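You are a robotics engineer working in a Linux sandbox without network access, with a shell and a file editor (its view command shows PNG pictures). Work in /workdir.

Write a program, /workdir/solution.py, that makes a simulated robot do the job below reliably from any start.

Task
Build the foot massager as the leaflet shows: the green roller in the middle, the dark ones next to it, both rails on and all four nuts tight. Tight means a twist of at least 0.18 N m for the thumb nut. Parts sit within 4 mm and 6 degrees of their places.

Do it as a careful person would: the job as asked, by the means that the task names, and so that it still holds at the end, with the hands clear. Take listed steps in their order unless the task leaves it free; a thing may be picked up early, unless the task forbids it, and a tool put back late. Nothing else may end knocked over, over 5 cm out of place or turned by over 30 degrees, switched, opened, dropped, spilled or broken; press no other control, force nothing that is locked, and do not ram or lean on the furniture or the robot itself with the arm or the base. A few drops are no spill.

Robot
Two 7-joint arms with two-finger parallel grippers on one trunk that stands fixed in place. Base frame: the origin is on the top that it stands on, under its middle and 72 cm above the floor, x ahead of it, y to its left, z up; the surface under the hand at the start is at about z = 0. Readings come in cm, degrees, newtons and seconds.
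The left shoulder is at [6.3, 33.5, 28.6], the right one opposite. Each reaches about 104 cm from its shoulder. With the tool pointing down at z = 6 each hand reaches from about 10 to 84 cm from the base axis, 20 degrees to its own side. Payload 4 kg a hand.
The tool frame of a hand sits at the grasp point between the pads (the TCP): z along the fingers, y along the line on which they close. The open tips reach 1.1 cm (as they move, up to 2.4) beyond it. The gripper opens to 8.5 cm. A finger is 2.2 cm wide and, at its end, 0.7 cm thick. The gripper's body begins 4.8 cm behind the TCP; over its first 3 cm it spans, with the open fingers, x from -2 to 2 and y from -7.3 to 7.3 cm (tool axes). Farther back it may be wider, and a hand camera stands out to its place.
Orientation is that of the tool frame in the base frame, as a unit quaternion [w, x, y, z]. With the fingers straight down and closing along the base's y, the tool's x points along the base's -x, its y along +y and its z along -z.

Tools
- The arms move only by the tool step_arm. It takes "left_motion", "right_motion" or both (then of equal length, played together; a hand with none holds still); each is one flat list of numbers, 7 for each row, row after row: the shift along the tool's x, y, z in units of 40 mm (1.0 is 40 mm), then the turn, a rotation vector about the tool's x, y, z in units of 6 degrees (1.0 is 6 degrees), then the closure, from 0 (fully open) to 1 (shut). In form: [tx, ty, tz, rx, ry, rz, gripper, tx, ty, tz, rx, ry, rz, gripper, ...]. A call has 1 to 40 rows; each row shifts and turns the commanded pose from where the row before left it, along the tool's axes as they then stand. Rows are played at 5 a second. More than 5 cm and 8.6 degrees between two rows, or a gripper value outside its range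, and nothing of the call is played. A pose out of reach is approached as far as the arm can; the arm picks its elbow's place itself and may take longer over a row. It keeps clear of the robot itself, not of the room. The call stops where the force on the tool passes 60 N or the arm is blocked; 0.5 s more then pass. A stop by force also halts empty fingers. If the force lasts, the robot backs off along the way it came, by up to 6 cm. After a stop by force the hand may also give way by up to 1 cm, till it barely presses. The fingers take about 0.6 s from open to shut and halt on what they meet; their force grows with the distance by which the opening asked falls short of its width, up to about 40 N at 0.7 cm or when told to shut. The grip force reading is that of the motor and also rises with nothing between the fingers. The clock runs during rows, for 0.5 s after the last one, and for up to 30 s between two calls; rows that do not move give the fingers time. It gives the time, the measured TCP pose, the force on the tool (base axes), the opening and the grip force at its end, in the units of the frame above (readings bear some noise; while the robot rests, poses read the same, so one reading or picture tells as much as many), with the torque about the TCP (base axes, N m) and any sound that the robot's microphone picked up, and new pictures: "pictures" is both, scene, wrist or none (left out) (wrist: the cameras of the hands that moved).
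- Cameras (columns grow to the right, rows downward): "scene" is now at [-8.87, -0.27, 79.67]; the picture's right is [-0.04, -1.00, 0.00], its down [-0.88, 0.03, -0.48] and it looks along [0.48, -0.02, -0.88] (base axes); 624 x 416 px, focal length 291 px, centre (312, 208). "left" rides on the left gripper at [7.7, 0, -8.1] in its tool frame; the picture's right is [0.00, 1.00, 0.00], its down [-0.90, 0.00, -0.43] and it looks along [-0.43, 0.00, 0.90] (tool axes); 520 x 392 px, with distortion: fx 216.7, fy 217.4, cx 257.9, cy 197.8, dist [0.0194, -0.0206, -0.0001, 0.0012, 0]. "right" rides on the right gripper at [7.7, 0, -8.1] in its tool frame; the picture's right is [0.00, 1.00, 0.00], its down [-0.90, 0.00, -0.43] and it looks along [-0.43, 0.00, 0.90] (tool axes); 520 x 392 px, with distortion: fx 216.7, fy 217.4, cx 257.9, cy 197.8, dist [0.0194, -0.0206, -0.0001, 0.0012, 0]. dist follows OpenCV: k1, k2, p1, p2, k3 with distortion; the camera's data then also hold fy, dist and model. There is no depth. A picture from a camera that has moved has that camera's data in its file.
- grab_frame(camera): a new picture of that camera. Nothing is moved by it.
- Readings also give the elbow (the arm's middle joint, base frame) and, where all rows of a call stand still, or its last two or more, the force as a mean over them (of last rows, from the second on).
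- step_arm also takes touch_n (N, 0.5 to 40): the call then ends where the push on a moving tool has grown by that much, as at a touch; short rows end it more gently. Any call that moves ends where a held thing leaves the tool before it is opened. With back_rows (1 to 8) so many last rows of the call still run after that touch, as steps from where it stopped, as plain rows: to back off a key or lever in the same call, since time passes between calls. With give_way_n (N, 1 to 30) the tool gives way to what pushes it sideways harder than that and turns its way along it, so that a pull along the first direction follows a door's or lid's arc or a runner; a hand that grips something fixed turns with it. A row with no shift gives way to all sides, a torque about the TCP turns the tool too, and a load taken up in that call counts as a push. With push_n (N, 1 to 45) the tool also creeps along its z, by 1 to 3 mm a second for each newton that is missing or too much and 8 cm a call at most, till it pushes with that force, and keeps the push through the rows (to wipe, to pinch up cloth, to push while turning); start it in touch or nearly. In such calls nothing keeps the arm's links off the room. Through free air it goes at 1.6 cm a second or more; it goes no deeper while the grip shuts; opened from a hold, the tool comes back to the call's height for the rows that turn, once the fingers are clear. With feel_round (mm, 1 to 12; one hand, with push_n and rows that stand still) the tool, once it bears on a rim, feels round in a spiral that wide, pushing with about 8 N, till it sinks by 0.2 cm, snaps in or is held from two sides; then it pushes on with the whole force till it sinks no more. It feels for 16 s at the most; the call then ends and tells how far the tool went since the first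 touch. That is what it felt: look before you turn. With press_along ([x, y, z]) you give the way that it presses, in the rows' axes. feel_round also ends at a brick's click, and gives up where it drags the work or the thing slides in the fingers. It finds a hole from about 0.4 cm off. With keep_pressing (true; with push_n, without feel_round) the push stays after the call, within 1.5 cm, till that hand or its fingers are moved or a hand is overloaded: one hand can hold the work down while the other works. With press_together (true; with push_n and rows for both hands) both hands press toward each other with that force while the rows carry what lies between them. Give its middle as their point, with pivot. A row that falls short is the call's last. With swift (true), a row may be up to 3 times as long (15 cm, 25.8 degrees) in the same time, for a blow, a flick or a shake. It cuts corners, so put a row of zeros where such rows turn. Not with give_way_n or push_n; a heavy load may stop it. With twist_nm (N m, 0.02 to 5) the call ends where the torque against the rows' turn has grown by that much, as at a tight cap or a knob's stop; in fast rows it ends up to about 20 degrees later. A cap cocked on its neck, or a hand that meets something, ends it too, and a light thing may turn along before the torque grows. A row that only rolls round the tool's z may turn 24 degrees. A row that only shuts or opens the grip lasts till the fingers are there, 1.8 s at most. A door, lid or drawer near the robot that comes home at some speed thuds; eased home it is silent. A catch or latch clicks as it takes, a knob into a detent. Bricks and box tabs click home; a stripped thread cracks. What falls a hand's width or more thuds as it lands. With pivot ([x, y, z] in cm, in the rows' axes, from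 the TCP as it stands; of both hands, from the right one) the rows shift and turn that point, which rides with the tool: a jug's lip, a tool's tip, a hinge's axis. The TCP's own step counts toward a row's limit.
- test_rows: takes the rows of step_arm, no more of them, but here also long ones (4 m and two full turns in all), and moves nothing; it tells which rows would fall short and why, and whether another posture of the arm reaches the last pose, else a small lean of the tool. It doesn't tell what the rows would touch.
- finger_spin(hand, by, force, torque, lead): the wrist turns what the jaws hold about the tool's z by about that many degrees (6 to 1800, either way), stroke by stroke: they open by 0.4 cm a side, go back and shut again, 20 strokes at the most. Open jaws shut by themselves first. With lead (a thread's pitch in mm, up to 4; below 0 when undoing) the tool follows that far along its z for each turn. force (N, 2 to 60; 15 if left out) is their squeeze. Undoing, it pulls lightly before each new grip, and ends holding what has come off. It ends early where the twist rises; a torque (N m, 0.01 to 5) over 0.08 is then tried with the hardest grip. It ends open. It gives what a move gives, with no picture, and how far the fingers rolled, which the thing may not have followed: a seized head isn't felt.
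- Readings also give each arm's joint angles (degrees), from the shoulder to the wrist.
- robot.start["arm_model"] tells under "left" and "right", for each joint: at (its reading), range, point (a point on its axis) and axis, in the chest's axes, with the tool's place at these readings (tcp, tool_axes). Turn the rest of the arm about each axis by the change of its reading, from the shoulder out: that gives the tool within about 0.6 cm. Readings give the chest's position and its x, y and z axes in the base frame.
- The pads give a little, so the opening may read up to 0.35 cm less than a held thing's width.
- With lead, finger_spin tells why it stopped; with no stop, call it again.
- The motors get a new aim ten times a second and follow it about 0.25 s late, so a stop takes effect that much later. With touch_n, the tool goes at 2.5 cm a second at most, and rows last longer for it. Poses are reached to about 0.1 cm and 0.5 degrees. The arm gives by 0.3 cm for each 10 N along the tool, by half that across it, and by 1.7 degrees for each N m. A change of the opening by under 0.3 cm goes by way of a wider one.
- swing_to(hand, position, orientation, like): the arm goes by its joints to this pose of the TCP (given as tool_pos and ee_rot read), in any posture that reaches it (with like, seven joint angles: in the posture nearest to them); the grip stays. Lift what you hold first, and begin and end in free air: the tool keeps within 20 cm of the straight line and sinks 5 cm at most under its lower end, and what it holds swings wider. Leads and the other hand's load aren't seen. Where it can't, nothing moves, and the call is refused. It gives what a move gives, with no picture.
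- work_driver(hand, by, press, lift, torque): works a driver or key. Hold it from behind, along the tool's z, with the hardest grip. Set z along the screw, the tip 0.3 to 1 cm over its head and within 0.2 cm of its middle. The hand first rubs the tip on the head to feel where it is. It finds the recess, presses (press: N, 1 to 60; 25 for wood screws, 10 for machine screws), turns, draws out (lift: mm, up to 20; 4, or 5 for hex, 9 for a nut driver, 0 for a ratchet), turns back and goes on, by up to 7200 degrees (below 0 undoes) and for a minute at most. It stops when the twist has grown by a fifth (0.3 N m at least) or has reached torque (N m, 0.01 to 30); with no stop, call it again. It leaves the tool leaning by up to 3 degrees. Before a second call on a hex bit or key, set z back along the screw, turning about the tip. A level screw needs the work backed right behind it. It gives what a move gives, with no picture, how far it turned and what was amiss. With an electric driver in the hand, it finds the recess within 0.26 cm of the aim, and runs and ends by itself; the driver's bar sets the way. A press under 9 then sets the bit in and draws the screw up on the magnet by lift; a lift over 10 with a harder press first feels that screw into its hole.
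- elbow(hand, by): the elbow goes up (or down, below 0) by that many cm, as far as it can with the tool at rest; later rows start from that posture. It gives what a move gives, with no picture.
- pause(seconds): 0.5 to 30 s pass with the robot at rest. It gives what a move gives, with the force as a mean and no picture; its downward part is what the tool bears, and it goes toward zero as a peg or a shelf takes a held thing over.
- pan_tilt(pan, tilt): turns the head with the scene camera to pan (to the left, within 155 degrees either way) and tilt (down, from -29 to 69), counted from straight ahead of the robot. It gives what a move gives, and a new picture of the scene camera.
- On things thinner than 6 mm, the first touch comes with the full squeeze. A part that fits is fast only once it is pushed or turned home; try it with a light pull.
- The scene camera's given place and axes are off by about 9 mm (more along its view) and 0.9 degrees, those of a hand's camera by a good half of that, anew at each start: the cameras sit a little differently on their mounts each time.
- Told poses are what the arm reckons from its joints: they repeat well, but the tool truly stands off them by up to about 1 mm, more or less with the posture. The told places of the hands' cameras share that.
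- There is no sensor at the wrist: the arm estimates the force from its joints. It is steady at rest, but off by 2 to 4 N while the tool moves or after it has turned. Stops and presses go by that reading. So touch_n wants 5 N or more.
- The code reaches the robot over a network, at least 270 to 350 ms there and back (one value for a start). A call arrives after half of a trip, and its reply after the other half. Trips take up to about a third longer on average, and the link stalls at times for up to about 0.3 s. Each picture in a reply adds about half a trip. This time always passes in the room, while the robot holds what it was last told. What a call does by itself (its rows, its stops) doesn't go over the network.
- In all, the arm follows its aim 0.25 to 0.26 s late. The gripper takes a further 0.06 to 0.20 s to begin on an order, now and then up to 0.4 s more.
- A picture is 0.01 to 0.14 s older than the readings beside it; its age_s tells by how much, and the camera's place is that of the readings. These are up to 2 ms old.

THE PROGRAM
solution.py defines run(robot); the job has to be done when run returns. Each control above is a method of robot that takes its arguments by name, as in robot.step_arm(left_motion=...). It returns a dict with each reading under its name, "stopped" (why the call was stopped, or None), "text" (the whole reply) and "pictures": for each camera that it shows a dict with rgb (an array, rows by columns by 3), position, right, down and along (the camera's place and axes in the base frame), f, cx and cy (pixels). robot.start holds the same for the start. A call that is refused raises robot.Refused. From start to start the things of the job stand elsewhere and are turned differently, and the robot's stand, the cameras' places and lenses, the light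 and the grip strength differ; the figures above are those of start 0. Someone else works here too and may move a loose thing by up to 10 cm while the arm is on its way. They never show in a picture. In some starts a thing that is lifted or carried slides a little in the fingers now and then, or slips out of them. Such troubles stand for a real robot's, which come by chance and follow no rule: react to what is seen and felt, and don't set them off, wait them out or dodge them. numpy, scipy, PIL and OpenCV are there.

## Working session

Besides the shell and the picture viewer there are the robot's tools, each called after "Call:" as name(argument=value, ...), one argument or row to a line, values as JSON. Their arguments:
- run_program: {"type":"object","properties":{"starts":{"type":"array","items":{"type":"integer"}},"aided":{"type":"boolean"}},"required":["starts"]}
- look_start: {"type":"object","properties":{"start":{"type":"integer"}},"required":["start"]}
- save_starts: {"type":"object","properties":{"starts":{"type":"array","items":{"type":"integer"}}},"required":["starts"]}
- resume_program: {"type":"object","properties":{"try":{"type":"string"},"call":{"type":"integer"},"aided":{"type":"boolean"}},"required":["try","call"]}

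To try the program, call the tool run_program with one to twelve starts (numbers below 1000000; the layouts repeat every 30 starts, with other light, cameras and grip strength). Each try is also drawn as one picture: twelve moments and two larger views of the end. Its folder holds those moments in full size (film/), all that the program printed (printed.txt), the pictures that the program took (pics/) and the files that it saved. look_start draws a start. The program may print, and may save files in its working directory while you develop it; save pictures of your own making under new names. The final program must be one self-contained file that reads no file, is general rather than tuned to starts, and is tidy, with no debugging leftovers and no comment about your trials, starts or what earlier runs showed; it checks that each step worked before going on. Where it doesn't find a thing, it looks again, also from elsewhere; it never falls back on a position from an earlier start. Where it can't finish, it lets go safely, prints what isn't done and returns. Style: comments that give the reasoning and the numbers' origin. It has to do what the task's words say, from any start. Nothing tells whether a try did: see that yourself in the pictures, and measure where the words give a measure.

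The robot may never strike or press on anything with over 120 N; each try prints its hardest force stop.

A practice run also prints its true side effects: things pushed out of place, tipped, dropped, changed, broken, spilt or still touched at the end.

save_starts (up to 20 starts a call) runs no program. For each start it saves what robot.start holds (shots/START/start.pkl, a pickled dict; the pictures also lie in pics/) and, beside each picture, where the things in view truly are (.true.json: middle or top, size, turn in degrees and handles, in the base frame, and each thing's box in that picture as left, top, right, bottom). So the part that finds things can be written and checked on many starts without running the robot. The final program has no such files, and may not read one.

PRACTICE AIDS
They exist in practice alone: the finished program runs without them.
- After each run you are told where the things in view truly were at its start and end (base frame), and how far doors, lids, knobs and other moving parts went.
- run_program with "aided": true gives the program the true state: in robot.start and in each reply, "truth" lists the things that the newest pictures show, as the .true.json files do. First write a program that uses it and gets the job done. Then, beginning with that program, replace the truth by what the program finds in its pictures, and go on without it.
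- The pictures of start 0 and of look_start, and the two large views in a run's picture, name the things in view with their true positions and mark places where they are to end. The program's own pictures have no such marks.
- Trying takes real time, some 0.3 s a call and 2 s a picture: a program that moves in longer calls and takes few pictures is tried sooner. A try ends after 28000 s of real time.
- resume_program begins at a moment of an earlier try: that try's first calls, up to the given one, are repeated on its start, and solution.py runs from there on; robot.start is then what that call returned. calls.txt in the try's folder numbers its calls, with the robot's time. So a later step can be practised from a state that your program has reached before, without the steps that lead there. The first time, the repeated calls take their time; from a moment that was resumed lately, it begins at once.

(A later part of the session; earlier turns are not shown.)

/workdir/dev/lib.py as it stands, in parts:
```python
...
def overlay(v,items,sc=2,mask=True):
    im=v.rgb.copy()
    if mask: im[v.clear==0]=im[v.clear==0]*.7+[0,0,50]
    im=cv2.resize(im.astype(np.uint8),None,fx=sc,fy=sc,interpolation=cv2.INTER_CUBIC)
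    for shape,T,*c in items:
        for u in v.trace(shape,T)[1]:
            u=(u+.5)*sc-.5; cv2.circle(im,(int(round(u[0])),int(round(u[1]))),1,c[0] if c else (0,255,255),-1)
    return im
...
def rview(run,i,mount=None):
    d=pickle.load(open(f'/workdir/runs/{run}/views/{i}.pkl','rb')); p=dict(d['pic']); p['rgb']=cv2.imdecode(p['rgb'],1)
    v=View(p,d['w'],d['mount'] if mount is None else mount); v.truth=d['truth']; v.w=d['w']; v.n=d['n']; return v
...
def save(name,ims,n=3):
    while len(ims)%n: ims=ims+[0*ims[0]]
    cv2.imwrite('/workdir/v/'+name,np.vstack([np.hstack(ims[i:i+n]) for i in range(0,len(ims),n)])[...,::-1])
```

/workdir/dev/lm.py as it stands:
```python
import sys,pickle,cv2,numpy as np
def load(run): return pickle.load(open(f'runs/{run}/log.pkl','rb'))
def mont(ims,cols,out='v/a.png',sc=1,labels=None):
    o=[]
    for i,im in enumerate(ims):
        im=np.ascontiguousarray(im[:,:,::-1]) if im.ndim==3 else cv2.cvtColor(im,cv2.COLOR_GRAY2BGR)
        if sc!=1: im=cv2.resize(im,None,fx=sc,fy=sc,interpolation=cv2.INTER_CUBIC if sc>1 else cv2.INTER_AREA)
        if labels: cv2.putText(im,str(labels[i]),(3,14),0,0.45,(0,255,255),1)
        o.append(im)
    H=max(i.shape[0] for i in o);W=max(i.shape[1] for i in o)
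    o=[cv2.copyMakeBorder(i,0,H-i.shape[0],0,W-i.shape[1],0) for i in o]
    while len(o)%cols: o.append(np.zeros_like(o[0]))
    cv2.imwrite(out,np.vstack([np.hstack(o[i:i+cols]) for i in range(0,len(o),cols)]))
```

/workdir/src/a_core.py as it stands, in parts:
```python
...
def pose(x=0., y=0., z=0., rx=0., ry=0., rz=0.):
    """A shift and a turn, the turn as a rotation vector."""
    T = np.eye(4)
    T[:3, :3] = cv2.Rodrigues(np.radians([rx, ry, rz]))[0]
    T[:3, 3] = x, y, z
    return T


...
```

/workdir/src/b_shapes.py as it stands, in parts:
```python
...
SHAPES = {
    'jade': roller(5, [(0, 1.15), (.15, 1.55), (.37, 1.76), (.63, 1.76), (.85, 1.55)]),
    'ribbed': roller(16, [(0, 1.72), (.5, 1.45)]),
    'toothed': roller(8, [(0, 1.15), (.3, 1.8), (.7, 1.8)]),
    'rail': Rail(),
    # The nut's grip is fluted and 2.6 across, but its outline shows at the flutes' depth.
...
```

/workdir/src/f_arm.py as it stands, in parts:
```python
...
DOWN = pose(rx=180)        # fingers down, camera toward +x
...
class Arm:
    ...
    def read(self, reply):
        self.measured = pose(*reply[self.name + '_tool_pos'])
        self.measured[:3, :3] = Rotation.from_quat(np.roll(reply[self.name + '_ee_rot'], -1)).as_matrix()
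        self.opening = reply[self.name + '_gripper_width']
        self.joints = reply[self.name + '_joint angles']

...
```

Call:
run_program(
  starts=[1,23,28,3,6,7,4,11],
  aided=true,
)

```text
start 1: the program ran to its end; ended at 1351 s after 261 calls; force stops 0; side effects: none; picture: runs/017_start1/film.png
truly, at the start (base frame, cm): massager frame middle [28.1, -0.1, 3.5], turned -88.0 degrees; ribbed roller middle [35.0, 34.4, 2.9], turned -90.0 degrees; toothed roller middle [35.0, 28.2, 2.9], turned -90.0 degrees; ribbed roller middle [35.0, 22.0, 2.9], turned -90.0 degrees; cover rail middle [31.0, 41.5, 2.2], turned 0.0 degrees; toothed roller middle [35.0, -22.0, 2.9], turned -90.0 degrees; jade roller middle [35.0, -28.2, 2.9], turned -90.0 degrees; cover rail middle [37.6, -44.0, 1.5], turned -113.0 degrees; thumb nut middle [21.0, 23.0, 1.4], turned -90.0 degrees; thumb nut middle [21.0, 31.0, 1.4], turned -90.0 degrees; thumb nut middle [19.6, -16.8, 1.1], turned 124.0 degrees; thumb nut middle [19.9, -36.0, 1.4], turned -16.0 degrees; flat batteries drawer middle [62.7, 13.8, 30.4], slid to 0.0 (shut 0.0, open 9.0); coat buttons drawer middle [62.7, 13.8, 37.0], slid to 0.0 (shut 0.0, open 9.0); hose washers drawer middle [62.7, -4.6, 37.0], slid to 0.0 (shut 0.0, open 9.0); rubber bands drawer middle [62.7, -4.6, 30.4], slid to 0.0 (shut 0.0, open 9.0)
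truly, at the end (base frame, cm): massager frame middle [28.0, 0.0, 3.5], turned -88.0 degrees; ribbed roller middle [27.9, 5.5, 4.0], turned -88.0 degrees; toothed roller middle [27.7, 11.2, 4.0], turned -88.0 degrees; ribbed roller middle [28.3, -5.6, 4.0], turned -88.0 degrees; cover rail middle [35.5, 0.3, 5.2], turned -88.0 degrees; toothed roller middle [28.5, -11.2, 4.0], turned -88.0 degrees; jade roller middle [28.1, -0.1, 4.0], turned -88.0 degrees; cover rail middle [20.6, -0.3, 5.2], turned 92.0 degrees; thumb nut middle [35.7, -8.1, 6.6], turned -179.0 degrees; thumb nut middle [20.9, -8.7, 6.6], turned -178.0 degrees; thumb nut middle [20.3, 8.1, 6.6], turned -176.0 degrees; thumb nut middle [35.1, 8.6, 6.6], turned 0.0 degrees; green roller tray middle [31.0, 31.5, 1.6], turned -90.0 degrees; green spares tray middle [31.0, -31.5, 1.6], turned -90.0 degrees; flat batteries drawer middle [62.7, 13.8, 30.4], slid to 0.0 (shut 0.0, open 9.0); odds and ends drawer middle [62.7, -13.8, 30.4], slid to 0.0 (shut 0.0, open 9.0)
truly, parts that move: flat batteries drawer slides from 0 (shut) to 90 (open) mm: 0 at the start, 0 to 0 on the way, 0 at the end; coat buttons drawer slides from 0 (shut) to 90 (open) mm: 0 at the start, 0 to 0 on the way, 0 at the end; hose washers drawer slides from 0 (shut) to 90 (open) mm: 0 at the start, 0 to 0 on the way, 0 at the end; rubber bands drawer slides from 0 (shut) to 90 (open) mm: 0 at the start, 0 to 0 on the way, 0 at the end; spare pegs drawer slides from 0 (shut) to 90 (open) mm: 0 at the start, 0 to 0 on the way, 0 at the end; odds and ends drawer slides from 0 (shut) to 90 (open) mm: 0 at the start, 0 to 0 on the way, 0 at the end
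1351 The foot massager is built.

start 23: the program ran to its end; ended at 1330 s after 261 calls; force stops 0; side effects: none; picture: runs/017_start23/film.png
truly, at the start (base frame, cm): massager frame middle [35.4, -6.4, 3.5], turned -82.0 degrees; ribbed roller middle [40.0, 29.4, 2.9], turned -90.0 degrees; toothed roller middle [40.0, 23.2, 2.9], turned -90.0 degrees; ribbed roller middle [40.0, 17.0, 2.9], turned -90.0 degrees; cover rail middle [36.0, 36.5, 2.2], turned 0.0 degrees; toothed roller middle [40.0, -27.0, 2.9], turned -90.0 degrees; jade roller middle [40.0, -33.2, 2.9], turned -90.0 degrees; cover rail middle [37.5, -47.6, 1.4], turned -153.0 degrees; thumb nut middle [24.8, 12.5, 1.1], turned 62.0 degrees; thumb nut middle [26.0, 26.0, 1.4], turned -90.0 degrees; thumb nut middle [19.0, -21.7, 0.9], turned 151.0 degrees; thumb nut middle [27.6, -29.1, 1.4], turned 151.0 degrees; flat batteries drawer middle [67.7, 8.8, 30.4], slid to 0.0 (shut 0.0, open 9.0); odds and ends drawer middle [67.7, -18.8, 30.4], slid to 0.0 (shut 0.0, open 9.0); spare batteries drawer middle [67.7, -18.8, 37.0], slid to 0.0 (shut 0.0, open 9.0); coat buttons drawer middle [67.7, 8.8, 37.0], slid to 0.0 (shut 0.0, open 9.0)
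truly, at the end (base frame, cm): massager frame middle [35.3, -6.3, 3.5], turned -83.0 degrees; ribbed roller middle [34.7, -0.7, 4.0], turned -83.0 degrees; toothed roller middle [33.9, 4.8, 4.0], turned -83.0 degrees; ribbed roller middle [36.1, -11.9, 4.0], turned -83.0 degrees; cover rail middle [42.8, -5.4, 5.2], turned -83.0 degrees; toothed roller middle [36.8, -17.4, 4.0], turned -83.0 degrees; jade roller middle [35.4, -6.3, 4.0], turned -83.0 degrees; cover rail middle [28.0, -7.3, 5.2], turned -82.0 degrees; thumb nut middle [26.9, 1.0, 6.6], turned 142.0 degrees; thumb nut middle [29.1, -15.6, 6.6], turned -171.0 degrees; thumb nut middle [41.6, 3.0, 6.6], turned -150.0 degrees; thumb nut middle [43.8, -13.7, 6.6], turned 170.0 degrees; green spares tray middle [36.0, -36.5, 1.6], turned -90.0 degrees; green roller tray middle [36.0, 26.5, 1.6], turned -90.0 degrees; flat batteries drawer middle [67.7, 8.8, 30.4], slid to 0.0 (shut 0.0, open 9.0); coat buttons drawer middle [67.7, 8.8, 37.0], slid to 0.0 (shut 0.0, open 9.0)
truly, parts that move: flat batteries drawer slides from 0 (shut) to 90 (open) mm: 0 at the start, 0 to 0 on the way, 0 at the end; odds and ends drawer slides from 0 (shut) to 90 (open) mm: 0 at the start, 0 to 0 on the way, 0 at the end; spare batteries drawer slides from 0 (shut) to 90 (open) mm: 0 at the start, 0 to 0 on the way, 0 at the end; coat buttons drawer slides from 0 (shut) to 90 (open) mm: 0 at the start, 0 to 0 on the way, 0 at the end; spare pegs drawer slides from 0 (shut) to 90 (open) mm: 0 at the start, 0 to 0 on the way, 0 at the end; rubber bands drawer slides from 0 (shut) to 90 (open) mm: 0 at the start, 0 to 0 on the way, 0 at the end
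1330 The foot massager is built.

start 28: the program ran to its end; ended at 1453 s after 307 calls; force stops 0; side effects: none; picture: runs/017_start28/film.png
truly, at the start (base frame, cm): massager frame middle [28.5, 0.0, 3.5], turned -90.0 degrees; ribbed roller middle [35.0, 34.4, 2.9], turned -90.0 degrees; toothed roller middle [35.0, 28.2, 2.9], turned -90.0 degrees; ribbed roller middle [35.0, 22.0, 2.9], turned -90.0 degrees; cover rail middle [31.0, 41.5, 2.2], turned 0.0 degrees; toothed roller middle [26.2, -15.4, 1.7], turned -91.0 degrees; jade roller middle [35.0, -28.2, 2.9], turned -90.0 degrees; cover rail middle [38.8, -38.0, 1.7], turned -14.0 degrees; thumb nut middle [16.9, 10.6, 0.9], turned 52.0 degrees; thumb nut middle [21.0, 31.0, 1.4], turned -90.0 degrees; thumb nut middle [21.0, -23.0, 1.4], turned -90.0 degrees; thumb nut middle [23.2, -28.1, 1.4], turned -64.0 degrees; odds and ends drawer middle [62.7, -13.8, 30.4], slid to 0.0 (shut 0.0, open 9.0); spare batteries drawer middle [62.7, -13.8, 37.0], slid to 0.0 (shut 0.0, open 9.0); rubber bands drawer middle [62.7, -4.6, 30.4], slid to 0.0 (shut 0.0, open 9.0); hose washers drawer middle [62.7, -4.6, 37.0], slid to 0.0 (shut 0.0, open 9.0)
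truly, at the end (base frame, cm): massager frame middle [28.5, 0.0, 3.5], turned -90.0 degrees; ribbed roller middle [28.5, 5.5, 4.0], turned -90.0 degrees; toothed roller middle [28.5, 11.1, 4.0], turned -90.0 degrees; ribbed roller middle [28.6, -5.7, 4.0], turned -90.0 degrees; cover rail middle [36.0, -0.1, 5.2], turned -90.0 degrees; toothed roller middle [28.5, -11.3, 4.0], turned 90.0 degrees; jade roller middle [28.5, -0.1, 4.0], turned -90.0 degrees; cover rail middle [21.1, 0.0, 5.2], turned 90.0 degrees; thumb nut middle [35.9, -8.4, 6.6], turned 30.0 degrees; thumb nut middle [21.1, -8.4, 6.6], turned -180.0 degrees; thumb nut middle [35.9, 8.4, 6.6], turned -45.0 degrees; thumb nut middle [21.1, 8.4, 6.6], turned 43.0 degrees; green roller tray middle [31.0, 31.5, 1.6], turned -90.0 degrees; green spares tray middle [31.0, -31.5, 1.6], turned -90.0 degrees; odds and ends drawer middle [62.7, -13.8, 30.4], slid to 0.0 (shut 0.0, open 9.0); flat batteries drawer middle [62.7, 13.8, 30.4], slid to 0.0 (shut 0.0, open 9.0)
truly, parts that move: odds and ends drawer slides from 0 (shut) to 90 (open) mm: 0 at the start, 0 to 0 on the way, 0 at the end; spare batteries drawer slides from 0 (shut) to 90 (open) mm: 0 at the start, 0 to 0 on the way, 0 at the end; rubber bands drawer slides from 0 (shut) to 90 (open) mm: 0 at the start, 0 to 0 on the way, 0 at the end; hose washers drawer slides from 0 (shut) to 90 (open) mm: 0 at the start, 0 to 0 on the way, 0 at the end; flat batteries drawer slides from 0 (shut) to 90 (open) mm: 0 at the start, 0 to 0 on the way, 0 at the end; coat buttons drawer slides from 0 (shut) to 90 (open) mm: 0 at the start, 0 to 0 on the way, 0 at the end; spare pegs drawer slides from 0 (shut) to 90 (open) mm: 0 at the start, 0 to 0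 on the way, 0 at the end
261 Trying again: the toothed roller does not go into its slot.
1453 The foot massager is built.

start 3: the program ran to its end; ended at 1303 s after 257 calls; force stops 0; side effects: none; picture: runs/017_start3/film.png
truly, at the start (base frame, cm): massager frame middle [27.1, -0.6, 3.5], turned -82.0 degrees; ribbed roller middle [35.0, 34.4, 2.9], turned -90.0 degrees; toothed roller middle [35.0, 28.2, 2.9], turned -90.0 degrees; ribbed roller middle [35.0, 22.0, 2.9], turned -90.0 degrees; cover rail middle [24.5, 43.3, 1.8], turned 173.0 degrees; toothed roller middle [35.0, -22.0, 2.9], turned -90.0 degrees; jade roller middle [35.0, -28.2, 2.9], turned -90.0 degrees; cover rail middle [29.4, -48.6, 1.1], turned 161.0 degrees; thumb nut middle [21.0, 23.0, 1.4], turned -90.0 degrees; thumb nut middle [21.0, 31.0, 1.4], turned -90.0 degrees; thumb nut middle [18.7, -22.4, 1.4], turned -11.0 degrees; thumb nut middle [25.2, -34.8, 1.4], turned -11.0 degrees; odds and ends drawer middle [62.7, -13.8, 30.4], slid to 0.0 (shut 0.0, open 9.0); spare batteries drawer middle [62.7, -13.8, 37.0], slid to 0.0 (shut 0.0, open 9.0); rubber bands drawer middle [62.7, -4.6, 30.4], slid to 0.0 (shut 0.0, open 9.0); hose washers drawer middle [62.7, -4.6, 37.0], slid to 0.0 (shut 0.0, open 9.0)
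truly, at the end (base frame, cm): massager frame middle [27.1, -0.6, 3.5], turned -82.0 degrees; ribbed roller middle [26.3, 4.9, 4.0], turned -82.0 degrees; toothed roller middle [25.5, 10.4, 4.0], turned -82.0 degrees; ribbed roller middle [27.9, -6.1, 4.0], turned -82.0 degrees; cover rail middle [19.8, -1.8, 5.2], turned -82.0 degrees; toothed roller middle [28.7, -11.7, 4.0], turned -82.0 degrees; jade roller middle [27.1, -0.6, 4.0], turned -82.0 degrees; cover rail middle [34.5, 0.4, 5.2], turned -82.0 degrees; thumb nut middle [35.6, -7.9, 6.6], turned -174.0 degrees; thumb nut middle [18.5, 6.6, 6.6], turned -174.0 degrees; thumb nut middle [33.2, 8.7, 6.6], turned -25.0 degrees; thumb nut middle [21.0, -10.0, 6.6], turned -45.0 degrees; green roller tray middle [31.0, 31.5, 1.6], turned -90.0 degrees; green spares tray middle [31.0, -31.5, 1.6], turned -90.0 degrees; flat batteries drawer middle [62.7, 13.8, 30.4], slid to 0.0 (shut 0.0, open 9.0); odds and ends drawer middle [62.7, -13.8, 30.4], slid to 0.0 (shut 0.0, open 9.0)
truly, parts that move: odds and ends drawer slides from 0 (shut) to 90 (open) mm: 0 at the start, 0 to 0 on the way, 0 at the end; spare batteries drawer slides from 0 (shut) to 90 (open) mm: 0 at the start, 0 to 0 on the way, 0 at the end; rubber bands drawer slides from 0 (shut) to 90 (open) mm: 0 at the start, 0 to 0 on the way, 0 at the end; hose washers drawer slides from 0 (shut) to 90 (open) mm: 0 at the start, 0 to 0 on the way, 0 at the end; flat batteries drawer slides from 0 (shut) to 90 (open) mm: 0 at the start, 0 to 0 on the way, 0 at the end; coat buttons drawer slides from 0 (shut) to 90 (open) mm: 0 at the start, 0 to 0 on the way, 0 at the end; spare pegs drawer slides from 0 (shut) to 90 (open) mm: 0 at the start,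 0 to 0 on the way, 0 at the end
1302 The foot massager is built.

start 6: the program ran to its end; ended at 1422 s after 302 calls; force stops 0; side effects: none; picture: runs/017_start6/film.png
truly, at the start (base frame, cm): massager frame middle [32.5, -12.3, 3.5], turned -85.0 degrees; ribbed roller middle [40.0, 24.4, 2.9], turned -90.0 degrees; toothed roller middle [40.0, 18.2, 2.9], turned -90.0 degrees; ribbed roller middle [40.0, 12.0, 2.9], turned -90.0 degrees; cover rail middle [36.0, 31.5, 2.2], turned 0.0 degrees; toothed roller middle [40.0, -32.0, 2.9], turned -90.0 degrees; jade roller middle [40.0, -38.2, 2.9], turned -90.0 degrees; cover rail middle [37.0, -57.9, 1.0], turned -167.0 degrees; thumb nut middle [23.6, 11.0, 1.4], turned 49.0 degrees; thumb nut middle [26.0, 21.0, 1.4], turned -90.0 degrees; thumb nut middle [24.2, -36.0, 1.4], turned 163.0 degrees; thumb nut middle [34.1, -43.5, 1.4], turned -164.0 degrees; flat batteries drawer middle [67.7, 3.8, 30.4], slid to 0.0 (shut 0.0, open 9.0); coat buttons drawer middle [67.7, 3.8, 37.0], slid to 0.0 (shut 0.0, open 9.0); spare pegs drawer middle [67.7, -5.4, 30.4], slid to 0.0 (shut 0.0, open 9.0); tap washers drawer middle [67.7, -5.4, 37.0], slid to 0.0 (shut 0.0, open 9.0)
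truly, at the end (base frame, cm): massager frame middle [32.4, -12.2, 3.5], turned -86.0 degrees; ribbed roller middle [32.0, -6.6, 4.0], turned -86.0 degrees; toothed roller middle [31.6, -1.0, 4.0], turned -86.0 degrees; ribbed roller middle [32.9, -17.8, 4.0], turned -86.0 degrees; cover rail middle [39.9, -11.7, 5.2], turned -86.0 degrees; toothed roller middle [33.4, -23.3, 4.0], turned -86.0 degrees; jade roller middle [32.5, -12.1, 4.0], turned -86.0 degrees; cover rail middle [25.1, -12.7, 5.2], turned 95.0 degrees; thumb nut middle [25.7, -21.1, 6.6], turned 126.0 degrees; thumb nut middle [39.1, -3.2, 6.6], turned -86.0 degrees; thumb nut middle [24.4, -4.4, 6.6], turned 139.0 degrees; thumb nut middle [40.4, -20.0, 6.6], turned -152.0 degrees; green roller tray middle [36.0, 21.5, 1.6], turned -90.0 degrees; green spares tray middle [36.0, -41.5, 1.6], turned -90.0 degrees; flat batteries drawer middle [67.7, 3.8, 30.4], slid to 0.0 (shut 0.0, open 9.0); coat buttons drawer middle [67.7, 3.8, 37.0], slid to 0.0 (shut 0.0, open 9.0)
truly, parts that move: flat batteries drawer slides from 0 (shut) to 90 (open) mm: 0 at the start, 0 to 0 on the way, 0 at the end; coat buttons drawer slides from 0 (shut) to 90 (open) mm: 0 at the start, 0 to 0 on the way, 0 at the end; spare pegs drawer slides from 0 (shut) to 90 (open) mm: 0 at the start, 0 to 0 on the way, 0 at the end; tap washers drawer slides from 0 (shut) to 90 (open) mm: 0 at the start, 0 to 0 on the way, 0 at the end; odds and ends drawer slides from 0 (shut) to 90 (open) mm: 0 at the start, 0 to 0 on the way, 0 at the end; spare batteries drawer slides from 0 (shut) to 90 (open) mm: 0 at the start, 0 to 0 on the way, 0 at the end; rubber bands drawer slides from 0 (shut) to 90 (open) mm: 0 at the start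, 0 to 0 on the way, 0 at the end
1421 The foot massager is built.

start 7: the program ran to its end; ended at 1313 s after 256 calls; force stops 0; side effects: none; picture: runs/017_start7/film.png
truly, at the start (base frame, cm): massager frame middle [32.8, -0.2, 3.5], turned -89.0 degrees; ribbed roller middle [40.0, 34.4, 2.9], turned -90.0 degrees; toothed roller middle [40.0, 28.2, 2.9], turned -90.0 degrees; ribbed roller middle [40.0, 22.0, 2.9], turned -90.0 degrees; cover rail middle [36.0, 41.5, 2.2], turned 0.0 degrees; toothed roller middle [39.4, -16.9, 1.7], turned -90.0 degrees; jade roller middle [40.0, -28.2, 2.9], turned -90.0 degrees; cover rail middle [31.7, -48.3, 1.1], turned 17.0 degrees; thumb nut middle [26.0, 23.0, 1.4], turned -90.0 degrees; thumb nut middle [26.0, 31.0, 1.4], turned -90.0 degrees; thumb nut middle [28.6, -25.9, 1.4], turned 32.0 degrees; thumb nut middle [24.7, -37.9, 1.4], turned 91.0 degrees; odds and ends drawer middle [67.7, -13.8, 30.4], slid to 0.0 (shut 0.0, open 9.0); rubber bands drawer middle [67.7, -4.6, 30.4], slid to 0.0 (shut 0.0, open 9.0); hose washers drawer middle [67.7, -4.6, 37.0], slid to 0.0 (shut 0.0, open 9.0); foot massager leaflet middle [60.9, 0.0, 13.3], turned -90.0 degrees
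truly, at the end (base frame, cm): massager frame middle [32.7, -0.1, 3.5], turned -89.0 degrees; ribbed roller middle [32.6, 5.5, 4.0], turned -89.0 degrees; toothed roller middle [32.6, 11.1, 4.0], turned -89.0 degrees; ribbed roller middle [32.8, -5.7, 4.0], turned -89.0 degrees; cover rail middle [40.1, 0.1, 5.2], turned -89.0 degrees; toothed roller middle [32.8, -11.3, 4.0], turned -89.0 degrees; jade roller middle [32.7, -0.1, 4.0], turned -89.0 degrees; cover rail middle [25.3, -0.2, 5.2], turned -89.0 degrees; thumb nut middle [39.9, 8.4, 6.6], turned -83.0 degrees; thumb nut middle [25.1, 8.1, 6.6], turned -107.0 degrees; thumb nut middle [40.3, -8.4, 6.6], turned 3.0 degrees; thumb nut middle [25.5, -8.7, 6.6], turned 143.0 degrees; green spares tray middle [36.0, -31.5, 1.6], turned -90.0 degrees; green roller tray middle [36.0, 31.5, 1.6], turned -90.0 degrees; flat batteries drawer middle [67.7, 13.8, 30.4], slid to 0.0 (shut 0.0, open 9.0); coat buttons drawer middle [67.7, 13.8, 37.0], slid to 0.0 (shut 0.0, open 9.0)
truly, parts that move: odds and ends drawer slides from 0 (shut) to 90 (open) mm: 0 at the start, 0 to 0 on the way, 0 at the end; rubber bands drawer slides from 0 (shut) to 90 (open) mm: 0 at the start, 0 to 0 on the way, 0 at the end; hose washers drawer slides from 0 (shut) to 90 (open) mm: 0 at the start, 0 to 0 on the way, 0 at the end; flat batteries drawer slides from 0 (shut) to 90 (open) mm: 0 at the start, 0 to 0 on the way, 0 at the end; spare pegs drawer slides from 0 (shut) to 90 (open) mm: 0 at the start, 0 to 0 on the way, 0 at the end; coat buttons drawer slides from 0 (shut) to 90 (open) mm: 0 at the start, 0 to 0 on the way, 0 at the end
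1313 The foot massager is built.

start 4: the program ran to its end; ended at 1362 s after 297 calls; force stops 0; side effects: none; picture: runs/017_start4/film.png
truly, at the start (base frame, cm): massager frame middle [32.5, -2.3, 3.5], turned -84.0 degrees; ribbed roller middle [35.0, 34.4, 2.9], turned -90.0 degrees; toothed roller middle [35.0, 28.2, 2.9], turned -90.0 degrees; ribbed roller middle [35.0, 22.0, 2.9], turned -90.0 degrees; cover rail middle [31.0, 41.5, 2.2], turned 0.0 degrees; toothed roller middle [35.0, -22.0, 2.9], turned -90.0 degrees; jade roller middle [38.1, -34.2, 2.2], turned -93.0 degrees; cover rail middle [35.8, -42.6, 1.4], turned -26.0 degrees; thumb nut middle [7.2, 8.1, 0.9], turned -147.0 degrees; thumb nut middle [21.0, 31.0, 1.4], turned -90.0 degrees; thumb nut middle [19.4, -25.2, 1.4], turned -137.0 degrees; thumb nut middle [20.0, -33.3, 1.4], turned 27.0 degrees; odds and ends drawer middle [62.7, -13.8, 30.4], slid to 0.0 (shut 0.0, open 9.0); spare batteries drawer middle [62.7, -13.8, 37.0], slid to 0.0 (shut 0.0, open 9.0); rubber bands drawer middle [62.7, -4.6, 30.4], slid to 0.0 (shut 0.0, open 9.0); hose washers drawer middle [62.7, -4.6, 37.0], slid to 0.0 (shut 0.0, open 9.0)
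truly, at the end (base frame, cm): massager frame middle [32.4, -2.2, 3.5], turned -83.0 degrees; ribbed roller middle [31.8, 3.3, 4.0], turned -83.0 degrees; toothed roller middle [31.1, 8.9, 4.0], turned -83.0 degrees; ribbed roller middle [33.1, -7.8, 4.0], turned -83.0 degrees; cover rail middle [39.8, -1.3, 5.2], turned -83.0 degrees; toothed roller middle [33.7, -13.3, 4.0], turned -83.0 degrees; jade roller middle [32.4, -2.2, 4.0], turned -83.0 degrees; cover rail middle [25.0, -3.0, 5.3], turned 96.0 degrees; thumb nut middle [40.7, -9.7, 6.6], turned 123.0 degrees; thumb nut middle [26.0, -11.4, 6.6], turned -171.0 degrees; thumb nut middle [38.8, 7.0, 6.6], turned -173.0 degrees; thumb nut middle [20.0, -33.3, 1.4], turned 24.0 degrees; green roller tray middle [31.0, 31.5, 1.6], turned -90.0 degrees; green spares tray middle [31.0, -31.5, 1.6], turned -90.0 degrees; flat batteries drawer middle [62.7, 13.8, 30.4], slid to 0.0 (shut 0.0, open 9.0); coat buttons drawer middle [62.7, 13.8, 37.0], slid to 0.0 (shut 0.0, open 9.0)
truly, parts that move: odds and ends drawer slides from 0 (shut) to 90 (open) mm: 0 at the start, 0 to 0 on the way, 0 at the end; spare batteries drawer slides from 0 (shut) to 90 (open) mm: 0 at the start, 0 to 0 on the way, 0 at the end; rubber bands drawer slides from 0 (shut) to 90 (open) mm: 0 at the start, 0 to 0 on the way, 0 at the end; hose washers drawer slides from 0 (shut) to 90 (open) mm: 0 at the start, 0 to 0 on the way, 0 at the end; flat batteries drawer slides from 0 (shut) to 90 (open) mm: 0 at the start, 0 to 0 on the way, 0 at the end; spare pegs drawer slides from 0 (shut) to 90 (open) mm: 0 at the start, 0 to 0 on the way, 0 at the end; coat buttons drawer slides from 0 (shut) to 90 (open) mm: 0 at the start, 0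 to 0 on the way, 0 at the end
1117 Trying again: the left arm stopped: out of reach.
1119 While clearing up: the left arm stopped: out of reach.
1120 While clearing up: the left arm stopped: out of reach.
1152 Trying again: the nut is no longer where it was.
1175 Trying again: the nut is no longer where it was.
1199 Trying again: the nut is no longer where it was.
1228 Trying again: the nut is no longer where it was.
1252 Trying again: the nut is no longer where it was.
1275 Trying again: the nut is no longer where it was.
1300 Trying again: the nut is no longer where it was.
1323 Trying again: the nut is no longer where it was.
1352 Trying again: the nut is no longer where it was.
1361 Not done: put on and tighten a nut.

start 11: the program ran to its end; ended at 1365 s after 273 calls; force stops 0; side effects: none; picture: runs/017_start11/film.png
truly, at the start (base frame, cm): massager frame middle [28.4, -0.1, 3.5], turned -64.0 degrees; ribbed roller middle [35.0, 34.4, 2.9], turned -90.0 degrees; toothed roller middle [35.0, 28.2, 2.9], turned -90.0 degrees; ribbed roller middle [35.0, 22.0, 2.9], turned -90.0 degrees; cover rail middle [31.0, 41.5, 2.2], turned 0.0 degrees; toothed roller middle [35.0, -22.0, 2.9], turned -90.0 degrees; jade roller middle [35.0, -28.2, 2.9], turned -90.0 degrees; cover rail middle [27.9, -49.3, 1.1], turned -25.0 degrees; thumb nut middle [21.0, 23.0, 1.4], turned -90.0 degrees; thumb nut middle [21.0, 31.0, 1.4], turned -90.0 degrees; thumb nut middle [18.6, -25.0, 1.4], turned -54.0 degrees; thumb nut middle [25.7, -34.6, 1.4], turned 81.0 degrees; rubber bands drawer middle [62.7, -4.6, 30.4], slid to 0.0 (shut 0.0, open 9.0); odds and ends drawer middle [62.7, -13.8, 30.4], slid to 0.0 (shut 0.0, open 9.0);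 hose washers drawer middle [62.7, -4.6, 37.0], slid to 0.0 (shut 0.0, open 9.0); spare batteries drawer middle [62.7, -13.8, 37.0], slid to 0.0 (shut 0.0, open 9.0)
truly, at the end (base frame, cm): massager frame middle [28.5, 0.0, 3.5], turned -64.0 degrees; ribbed roller middle [26.1, 5.0, 4.0], turned -64.0 degrees; toothed roller middle [23.6, 10.0, 4.0], turned -64.0 degrees; ribbed roller middle [31.0, -5.0, 4.0], turned -64.0 degrees; cover rail middle [35.2, 3.3, 5.2], turned -64.0 degrees; toothed roller middle [33.5, -10.0, 4.0], turned -64.0 degrees; jade roller middle [28.5, 0.1, 4.0], turned -64.0 degrees; cover rail middle [21.8, -3.2, 5.2], turned 116.0 degrees; thumb nut middle [25.6, -10.8, 6.6], turned -149.0 degrees; thumb nut middle [18.1, 4.3, 6.6], turned -162.0 degrees; thumb nut middle [31.4, 10.8, 6.6], turned -57.0 degrees; thumb nut middle [38.8, -4.2, 6.6], turned 84.0 degrees; green spares tray middle [31.0, -31.5, 1.6], turned -90.0 degrees; green roller tray middle [31.0, 31.5, 1.6], turned -90.0 degrees; odds and ends drawer middle [62.7, -13.8, 30.4], slid to 0.0 (shut 0.0, open 9.0); flat batteries drawer middle [62.7, 13.8, 30.4], slid to 0.0 (shut 0.0, open 9.0)
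truly, parts that move: rubber bands drawer slides from 0 (shut) to 90 (open) mm: 0 at the start, 0 to 0 on the way, 0 at the end; odds and ends drawer slides from 0 (shut) to 90 (open) mm: 0 at the start, 0 to 0 on the way, 0 at the end; hose washers drawer slides from 0 (shut) to 90 (open) mm: 0 at the start, 0 to 0 on the way, 0 at the end; spare batteries drawer slides from 0 (shut) to 90 (open) mm: 0 at the start, 0 to 0 on the way, 0 at the end; flat batteries drawer slides from 0 (shut) to 90 (open) mm: 0 at the start, 0 to 0 on the way, 0 at the end; coat buttons drawer slides from 0 (shut) to 90 (open) mm: 0 at the start, 0 to 0 on the way, 0 at the end; spare pegs drawer slides from 0 (shut) to 90 (open) mm: 0 at the start, 0 to 0 on the way, 0 at the end
370 Trying again: the nut slipped out of the fingers.
1365 The foot massager is built.
```

```bash
cd /workdir && tail -qn1 runs/017*/log.txt; grep -v "best_fit" runs/017_start4/log.txt | awk '$2>1080 && $2<1180' | cut -c1-250; echo; grep -v "best_fit" runs/017_start28/log.txt | awk '$2>160 && $2<300' | cut -c1-200
```

```text
 261 1350.9  END real 1497 cpu 62
 273 1365.0  END real 1513 cpu 60
 261 1330.0  END real 1469 cpu 71
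 307 1452.8  END real 1578 cpu 107
 257 1302.3  END real 1376 cpu 54
 297 1361.4  END real 1399 cpu 152
 302 1421.0  END real 1487 cpu 66
 256 1312.8  END real 1381 cpu 87
 227 1087.0   CALL finger_spin {'hand': 'right', 'by': 1200, 'lead': 1.0, 'torque': 0.3} the twist at the wrist rose to the torque asked for {'fingers rolled': 361.0, 'strokes': 5} [25.89, -11.4, 8.48] [57.3, 22.0, 13.6, 132.2, -12.1, 27.5, -46.8] 3.
 229 1090.2    set_fingers [ right 0] -> None 0.0
 230 1092.5     CALL step_arm {'touch_n': 6, 'pictures': 'none'} stopped in row 7 (right hand): the force on the tool changed by as much as was asked; the commanded pose now lies on the row's line, as far along as the tool got {'stopped in row 7 (rig
 230 1092.5    feel [ right 0.30] -> 0.88 <25.89 -11.40 9.02 f-13.1 l1> at <25.89 -11.35 9.90 f-13.1 l1>
 231 1094.2   nut_height [ right [1 -1]] -> -0.02 TRUE [26.0, -11.4, 6.6] y-171.0 t0
 231 1094.2  > mount_nut [] real 1126 cpu 47
 231 1094.2   plan [ nut [[-1 -1]] [left right]] -> [4.09 left <20.05 -33.22 3.41 f-75.0 l0> <0.00 0.00 2.10 f0.0 l0> 3.35] 
 234 1107.1   fit_loose [nut [v64 v65]] -> <19.97 -33.21 1.29 h0.0 s0.0> TRUE [20.0, -33.3, 1.4] y27.0 t0
 234 1107.1   plan [ nut [[-1 -1]] [left]] -> [4.12 left <19.97 -33.21 3.39 f-90.0 l0> <0.00 0.00 2.10 f0.0 l0> 3.35] 
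 236 1112.7   feel [ left] -> 0.00 <19.97 -33.21 3.39 f-90.0 l0> at <19.93 -33.18 3.42 f-89.8 l0>
 237 1114.2   set_fingers [ left 0] -> None 2.41
 238 1115.8   > gauge_nut [ left [-1 -1]] real 1143 cpu 49
 239 1117.4    CALL step_arm {'pictures': 'wrist'} None {'left hand out of reach, approached as far as the arm can': 'row 2 (row 2: the arm would meet the other arm; short by 1.4 cm and 0.0 degrees)'} [19.95, -33.21, 9.69] [66.7, 66.9, -40.3, 41.1, 3
 239 1117.4  PRINT Trying again: the left arm stopped: out of reach.
 239 1117.4  > clear_up [] real 1146 cpu 49
 239 1117.4   > put_down [ left] real 1146 cpu 49
 240 1118.6    CALL step_arm {'pictures': 'none'} None {'left hand out of reach, approached as far as the arm can': 'row 1 (row 1: the arm would meet the other arm; short by 1.4 cm and 0.0 degrees)'} [19.94, -33.19, 9.66] [66.7, 66.9, -40.3, 41.1, 36
 240 1118.6   PRINT While clearing up: the left arm stopped: out of reach.
 240 1118.6   > put_down [ left] real 1147 cpu 49
 241 1119.7    CALL step_arm {'pictures': 'none'} None {'left hand out of reach, approached as far as the arm can': 'row 1 (row 1: the arm would meet the other arm; short by 1.4 cm and 0.0 degrees)'} [19.94, -33.19, 9.66] [66.7, 66.9, -40.3, 41.1, 36
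 241 1119.7   PRINT While clearing up: the left arm stopped: out of reach.
 241 1119.7   > lower [ left] real 1148 cpu 49
 242 1123.5     CALL step_arm {'touch_n': 6, 'pictures': 'none'} stopped in row 15 (left hand): the force on the tool changed by as much as was asked; the commanded pose now lies on the row's line, as far along as the tool got {'stopped in row 15 (le
 242 1123.5    feel [ left] -> 3.47 <19.94 -33.19 0.00 f-90.0 l0> at <19.92 -33.22 3.47 f-90.0 l0>
 243 1124.8    set_fingers [ left 4.55] -> None 4.51
 244 1126.0   set_fingers [ left 5.51] -> None 5.51
 245 1127.9  > straighten [ right] real 1155 cpu 49
 247 1133.7   CALL swing_to {'hand': 'right', 'position': [41.06862696907861, -46.154745303049744, 28.0], 'orientation': [6.030208312509489e-17, 0.9848077530122081, -0.17364817766693036, -1.0632884247878858e-17], 'like': [-20.0, 10.0, 0.0, 103.0, 0.0
 247 1133.7  > mount_nut [] real 1158 cpu 49
 247 1133.7   > survey [ nut] real 1158 cpu 49
 248 1138.7    search_frame [ [v67 v68]] -> True <32.39 -2.19 0.05 h-83.5 s0.0>
 248 1138.7    search_parts [ [v67 v68] ] -> None nut[<38.29 3.38 1.62 h0.0 s3.3>] trays [<31.00 -31.25 0.00 h0.0 s0.0> <31.00 31.50 0.00 h0.0 s0.0>] leaflet <47.25 6.75 0.00 h0.0 s0.0>
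 248 1138.7   plan [ nut [[-1 -1]] [left right]] -> [48.47 left <38.28 3.50 3.72 f-15.0 l3> <0.00 0.00 2.10 f0.0 l0> 4.05] 
 250 1152.3   fit_loose [nut [v69 v70]] -> None TRUE [38.8, 7.0, 6.6] y-173.0 t0
 250 1152.3  PRINT Trying again: the nut is no longer where it was.
 250 1152.3  > clear_up [] real 1181 cpu 60
 251 1157.2   set_fingers [ left 5.00] -> None 5.0
 252 1159.2  > mount_nut [] real 1185 cpu 60
 252 1159.2   > survey [ nut] real 1185 cpu 60
 253 1162.2    search_frame [ [v71 v72]] -> True <32.41 -2.13 0.07 h-83.5 s0.0>
 253 1162.2    search_parts [ [v71 v72] ] -> None nut[<38.24 3.53 1.79 h-0.0 s3.1>] trays [<31.00 -31.25 0.00 h0.0 s0.0> <31.00 31.50 0.00 h0.0 s0.0>] leaflet <47.25 6.75 0.00 h0.0 s0.0>
 253 1162.2   plan [ nut [[-1 -1]] [left right]] -> [49.34 left <38.29 3.63 3.89 f-30.0 l3> <0.00 0.00 2.10 f0.0 l0> 4.05] 
 255 1175.3   fit_loose [nut [v73 v74]] -> None TRUE [38.8, 7.0, 6.6] y-173.0 t0
 255 1175.3  PRINT Trying again: the nut is no longer where it was.
 255 1175.3  > clear_up [] real 1206 cpu 70
 256 1179.3   set_fingers [ left 5.00] -> None 5.0

  55  175.7     fit fit_loose [v22 v23] [ 0.12  0.   -0.22  0.    0.35  0.34] 0.70 TRUE [26.2, -15.4, 1.7] y-91.0 t79
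  55  175.7   fit_loose [toothed [v22 v23]] -> <26.21 -15.48 1.62 h178.7 s0.3> TRUE [26.2, -15.4, 1.7] y-91.0 t79
  55  175.7   plan [ toothed [-2 2] [right]] -> [11.38 right <28.35 -16.03 3.39 f-0.6 l17> <2.16 0.00 1.83 f0.0 l5> 4.20] 
  56  188.9     fit fit_loose [v22 v23 v24] [-0.01 -0.02 -0.01  0.    0.21  0.07] 0.68 TRUE [26.2, -15.4, 1.7] y-91.0 t79
  56  188.9   fit_loose [toothed [v22 v23 v24]] -> <26.22 -15.46 1.60 h178.8 s0.2> TRUE [26.2, -15.4, 1.7] y-91.0 t79
  56  188.9   plan [ toothed [-2 2] [right]] -> [11.05 right <28.36 -16.01 3.37 f-0.5 l17> <2.16 0.00 1.83 f0.0 l5> 4.20] 
  58  203.5    CALL step_arm {'touch_n': 8, 'pictures': 'none'} stopped in row 9 (right hand): the force on the tool changed by as much as was asked; the commanded pose now lies on the row's line, as 
  58  203.5   feel [ right] -> 0.24 <28.36 -16.01 3.37 f-0.5 l17> at <28.29 -15.99 3.60 f-0.6 l17>
  60  206.6   set_fingers [ right 0] -> None 3.4
  62  211.2   see_load [ right v25] -> None in tool [-1.95  0.03  2.44 -0.04  5.3   0.37] TRUE [28.5, -11.2, 9.3] y87.0 t94
  62  211.2   fit_frame [ [v25] [0.25 0.25 0.06 0.15 0.15 0.60]] -> [<28.55 -0.07 -0.00 h-90.0 s0.1> 0.76] TRUE [28.5, 0.0, 3.5] y-90.0 t0
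  64  214.8    CALL step_arm {'touch_n': 6, 'pictures': 'none'} stopped in row 3 (right hand): the force on the tool changed by as much as was asked; the commanded pose now lies on the row's line, as 
  64  214.8   feel [ right] -> 2.49 <30.72 -11.22 5.95 f0.4 l5> at <30.80 -11.21 8.43 f0.2 l5>
  64  214.8   height_over [ right] -> 2.19 
  64  214.8   height_over [ right] -> 2.19 
  66  217.9   see_load [ right v26] -> None in tool [-1.96  0.03  2.57 -0.05  7.91  0.34] TRUE [28.5, -11.2, 9.3] y116.0 t96
  66  217.9   fit_frame [ [v26] [0.25 0.25 0.06 0.15 0.15 0.60]] -> [<28.53 -0.04 -0.01 h-90.0 s0.0> 0.75] TRUE [28.5, 0.0, 3.5] y-90.0 t0
  67  219.8   see_load [ right v27] -> None in tool [-1.97  0.03  2.59 -0.04  8.1   0.43] TRUE [28.6, -11.2, 9.3] y95.0 t96
  67  219.8   fit_frame [ [v27] [0.25 0.25 0.06 0.15 0.15 0.60]] -> [<28.54 -0.04 -0.03 h-90.0 s0.0> 0.73] TRUE [28.5, 0.0, 3.5] y-90.0 t0
  69  223.7    CALL step_arm {'touch_n': 6, 'pictures': 'none'} stopped in row 4 (right hand): the force on the tool changed by as much as was asked; the commanded pose now lies on the row's line, as 
  69  223.7   feel [ right] -> 2.38 <30.85 -11.20 5.95 f0.4 l8> at <30.84 -11.16 8.33 f0.2 l8>
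  69  223.7   height_over [ right] -> 2.05 
  69  223.7   height_over [ right] -> 2.05 
  71  226.7   see_load [ right v28] -> None in tool [-1.96  0.    2.65 -0.08 11.94  0.09] TRUE [28.6, -11.2, 9.2] y116.0 t99
  71  226.7   fit_frame [ [v28] [0.25 0.25 0.06 0.15 0.15 0.60]] -> [<28.53 -0.08 -0.01 h-89.9 s0.0> 0.73] TRUE [28.5, 0.0, 3.5] y-90.0 t0
  72  228.6   see_load [ right v29] -> None in tool [-1.88 -0.01  2.65 -0.11 13.35 -0.16] TRUE [28.6, -11.2, 9.3] y95.0 t99
  72  228.6   fit_frame [ [v29] [0.25 0.25 0.06 0.15 0.15 0.60]] -> [<28.55 -0.04 -0.01 h-90.0 s0.0> 0.70] TRUE [28.5, 0.0, 3.5] y-90.0 t0
  74  232.4    CALL step_arm {'touch_n': 6, 'pictures': 'none'} stopped in row 4 (right hand): the force on the tool changed by as much as was asked; the commanded pose now lies on the row's line, as 
  74  232.4   feel [ right] -> 2.38 <31.11 -11.26 5.84 f-0.2 l13> at <31.06 -11.23 8.22 f-0.1 l13>
  74  232.4   height_over [ right] -> 2.08 
  74  232.4   height_over [ right] -> 2.08 
  76  235.5   see_load [ right v30] -> None in tool [-2.02 -0.03  2.83 -0.14 16.86 -0.44] TRUE [28.5, -11.3, 9.2] y122.0 t101
  76  235.5   fit_frame [ [v30] [0.25 0.25 0.06 0.15 0.15 0.60]] -> [<28.52 -0.06 -0.01 h-90.0 s0.0> 0.74] TRUE [28.5, 0.0, 3.5] y-90.0 t0
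  77  237.4   see_load [ right v31] -> None in tool [-2.   -0.01  2.87 -0.16 17.41 -0.56] TRUE [28.7, -11.2, 9.2] y109.0 t100
  77  237.4   fit_frame [ [v31] [0.25 0.25 0.06 0.15 0.15 0.60]] -> [<28.51 -0.08 -0.01 h-89.9 s0.0> 0.74] TRUE [28.5, 0.0, 3.5] y-90.0 t0
  79  241.1    CALL step_arm {'touch_n': 6, 'pictures': 'none'} stopped in row 4 (right hand): the force on the tool changed by as much as was asked; the commanded pose now lies on the row's line, as 
  79  241.1   feel [ right] -> 2.30 <31.18 -11.31 5.83 f-0.4 l17> at <31.13 -11.26 8.12 f-0.5 l17>
  79  241.1   height_over [ right] -> 2.00 
  79  241.1   height_over [ right] -> 2.00 
  81  244.1   see_load [ right v32] -> None in tool [-1.85  0.03  2.99 -0.17 23.21 -0.81] TRUE [28.8, -11.3, 9.2] y116.0 t102
  81  244.1   fit_frame [ [v32] [0.25 0.25 0.06 0.15 0.15 0.60]] -> [<28.52 -0.09 -0.01 h-89.9 s0.1> 0.76] TRUE [28.5, 0.0, 3.5] y-90.0 t0
  82  246.0   see_load [ right v33] -> None in tool [-1.87  0.04  3.   -0.16 23.1  -0.76] TRUE [28.6, -11.2, 9.4] y89.0 t101
  82  246.0   fit_frame [ [v33] [0.25 0.25 0.06 0.15 0.15 0.60]] -> [<28.52 -0.08 -0.02 h-89.9 s0.1> 0.74] TRUE [28.5, 0.0, 3.5] y-90.0 t0
  84  250.2    CALL step_arm {'touch_n': 6, 'pictures': 'none'} stopped in row 5 (right hand): the force on the tool changed by as much as was asked; the commanded pose now lies on the row's line, as 
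  84  250.2   feel [ right] -> 2.08 <31.66 -11.28 5.70 f-0.7 l23> at <31.59 -11.20 7.78 f-0.5 l23>
  84  250.2   height_over [ right] -> 1.76 
  84  250.2   height_over [ right] -> 1.76 
  86  253.2   see_load [ right v34] -> None in tool [-1.73  0.03  3.23 -0.13 32.7  -0.91] TRUE [28.8, -11.3, 9.1] y126.0 t102
  86  253.2   fit_frame [ [v34] [0.25 0.25 0.06 0.15 0.15 0.60]] -> [<28.51 -0.09 -0.01 h-89.9 s0.1> 0.79] TRUE [28.5, 0.0, 3.5] y-90.0 t0
  87  255.9   see_load [ right v35] -> None in tool [-1.96  0.01  3.21 -0.03 33.95 -0.6 ] TRUE [28.6, -11.2, 9.3] y90.0 t102
  87  255.9   fit_frame [ [v35] [0.25 0.25 0.06 0.15 0.15 0.60]] -> [<28.52 -0.09 -0.00 h-89.9 s0.1> 0.73] TRUE [28.5, 0.0, 3.5] y-90.0 t0
  89  259.7    CALL step_arm {'touch_n': 6, 'pictures': 'none'} stopped in row 3 (right hand): the force on the tool changed by as much as was asked; the commanded pose now lies on the row's line, as 
  89  259.7   feel [ right] -> 2.69 <31.73 -11.31 5.27 f-0.6 l34> at <31.75 -11.18 7.96 f-0.5 l34>
  89  259.7   height_over [ right] -> 2.39 
  89  259.7   height_over [ right] -> 2.39 
  90  261.3  PRINT Trying again: the toothed roller does not go into its slot.
  90  261.3  > clear_up [] real 283 cpu 67
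  90  261.3   > put_down [ right] real 283 cpu 67
  91  262.9    free_spot [ right] -> <13.00 -7.45 1.75 h90.0 s0.0> 
  93  271.0     CALL step_arm {'touch_n': 6, 'pictures': 'none'} stopped in row 6 (right hand): the force on the tool changed by as much as was asked; the commanded pose now lies on the row's line, as
  93  271.0    feel [ right] -> 0.61 <13.02 -4.03 2.72 f89.4 l34> at <13.07 -4.06 3.33 f89.2 l34>
  94  272.4    set_fingers [ right 5.40] -> None 5.41
  96  275.2   set_fingers [ right 6.41] -> None 6.4
  97  277.1  > mount_roller [ toothed] real 295 cpu 69
  97  277.1   > survey [ toothed] real 295 cpu 69
  98  281.3    search_frame [ [v36 v37]] -> True <28.51 -0.12 -0.07 h-90.0 s0.0>
  98  281.3    search_parts [ [v36 v37] ] -> None toothed[<35.06 28.16 2.93 h-0.0 s0.9>] rail[<38.99 -37.97 1.63 h166.1 s11.8> <31.12 41.67 1.84 h0.3 s15.1>] nut[<21.03 30.95 1.33 h-0.0 s0.3> <21.07 -
  99  291.9    search_parts [ [v38 v39] ] -> None toothed[<35.06 28.16 2.93 h-0.0 s0.9> <13.33 -7.53 2.42 h88.7 s1.5>] rail[<38.99 -37.97 1.63 h166.1 s11.8> <31.12 41.67 1.84 h0.3 s15.1>] nut[<21.03 3
  99  291.9    search_parts [ [v38 v39] [toothed]] -> None toothed[<35.06 28.16 2.93 h-0.0 s0.9> <13.33 -7.53 2.42 h88.7 s1.5>] rail[<38.99 -37.97 1.63 h166.1 s11.8> <31.12 41.67 1.84 h0.3 s15.1>] nut
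  99  291.9   plan [ toothed [-2 2] [left right]] -> [0.86 left <35.03 28.16 4.36 f-0.0 l1> <0.00 0.00 1.43 f0.0 l0> 4.80] 
  99  291.9   plan [ toothed [-2 2] [left right]] -> [0.88 left <13.33 -7.56 3.86 f-91.3 l2> <0.00 0.00 1.43 f0.0 l0> 4.80] 
```

```bash
cd /workdir && cat > /tmp/a.py <<'E'
exec(open('/workdir/dev/lib.py').read())
ims=[]
for i,g in ((24,None),(25,[-1.95,.03,2.44,-.04,5.3,.37]),(26,[-1.96,.03,2.57,-.05,7.91,.34]),(31,[-2,0,2.87,-.16,17.41,-.56])):
    v=rview('017_start28',i)
    it=[]
    if g: it=[(SHAPES['toothed'],v.tool@pose(*g)@DOWN)]
    ims.append(overlay(v,it,1.3,False))
save('a.png',ims,2)
E
python /tmp/a.py; grep "^5[5-9] \|^6[0-6] " runs/017_start28/joints.txt | cut -c1-170
```

```text
55 step_arm ([27.9, -16.55, 10.05], [23.3, 17.6, -4.3, 135.8, -16.3, 27.0, -13.7], 4.22, [-2.0, 0.7, -0.7]) None
56 step_arm ([28.88, -17.81, 9.63], [-0.5, 20.8, -18.5, 137.5, -25.5, 24.4, 6.1], 4.22, [-2.3, 0.1, 0.6]) None
57 step_arm ([28.58, -17.08, 7.17], [0.2, 26.0, -20.4, 139.0, -27.6, 17.4, 7.3], 4.22, [-1.0, -1.5, 0.7]) None
58 step_arm ([28.29, -15.99, 3.6], [0.8, 34.5, -23.6, 140.1, -29.6, 7.6, 8.3], 4.22, [-0.9, -0.1, -0.8]) stopped in row 9 (right hand): the force on the tool changed by a
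59 step_arm ([28.29, -15.99, 3.7], [0.6, 34.3, -23.6, 140.1, -29.6, 7.8, 8.3], 4.22, [-1.9, -0.5, -2.2]) None
60 step_arm ([28.28, -16.0, 3.69], [0.7, 34.3, -23.6, 140.1, -29.6, 7.9, 8.3], 3.4, [-1.6, 0.2, -0.9]) None
61 step_arm ([28.3, -16.0, 6.25], [2.1, 28.2, -21.2, 139.1, -28.8, 14.8, 6.5], 3.4, [0.8, 0.9, -1.7]) None
62 step_arm ([30.66, -11.2, 11.42], [41.4, 22.6, 4.5, 120.7, -7.9, 41.2, -31.3], 3.4, [-0.7, 0.7, -0.2]) None
63 step_arm ([30.69, -11.24, 9.18], [40.8, 25.6, 3.9, 122.0, -8.4, 37.0, -30.0], 3.4, [-0.3, 1.0, -2.1]) None
64 step_arm ([30.8, -11.21, 8.43], [40.6, 26.7, 3.6, 122.2, -8.7, 35.6, -29.7], 3.4, [-1.8, 0.1, -1.0]) stopped in row 3 (right hand): the force on the tool changed by as
65 step_arm ([30.7, -11.17, 11.42], [41.2, 22.7, 4.2, 120.5, -7.6, 41.3, -31.0], 3.4, [-0.4, 1.3, -1.9]) None
66 step_arm ([30.6, -11.14, 11.46], [41.4, 22.6, 4.2, 120.6, -7.6, 41.3, -31.2], 3.4, [0.3, 2.2, -1.0]) None
```

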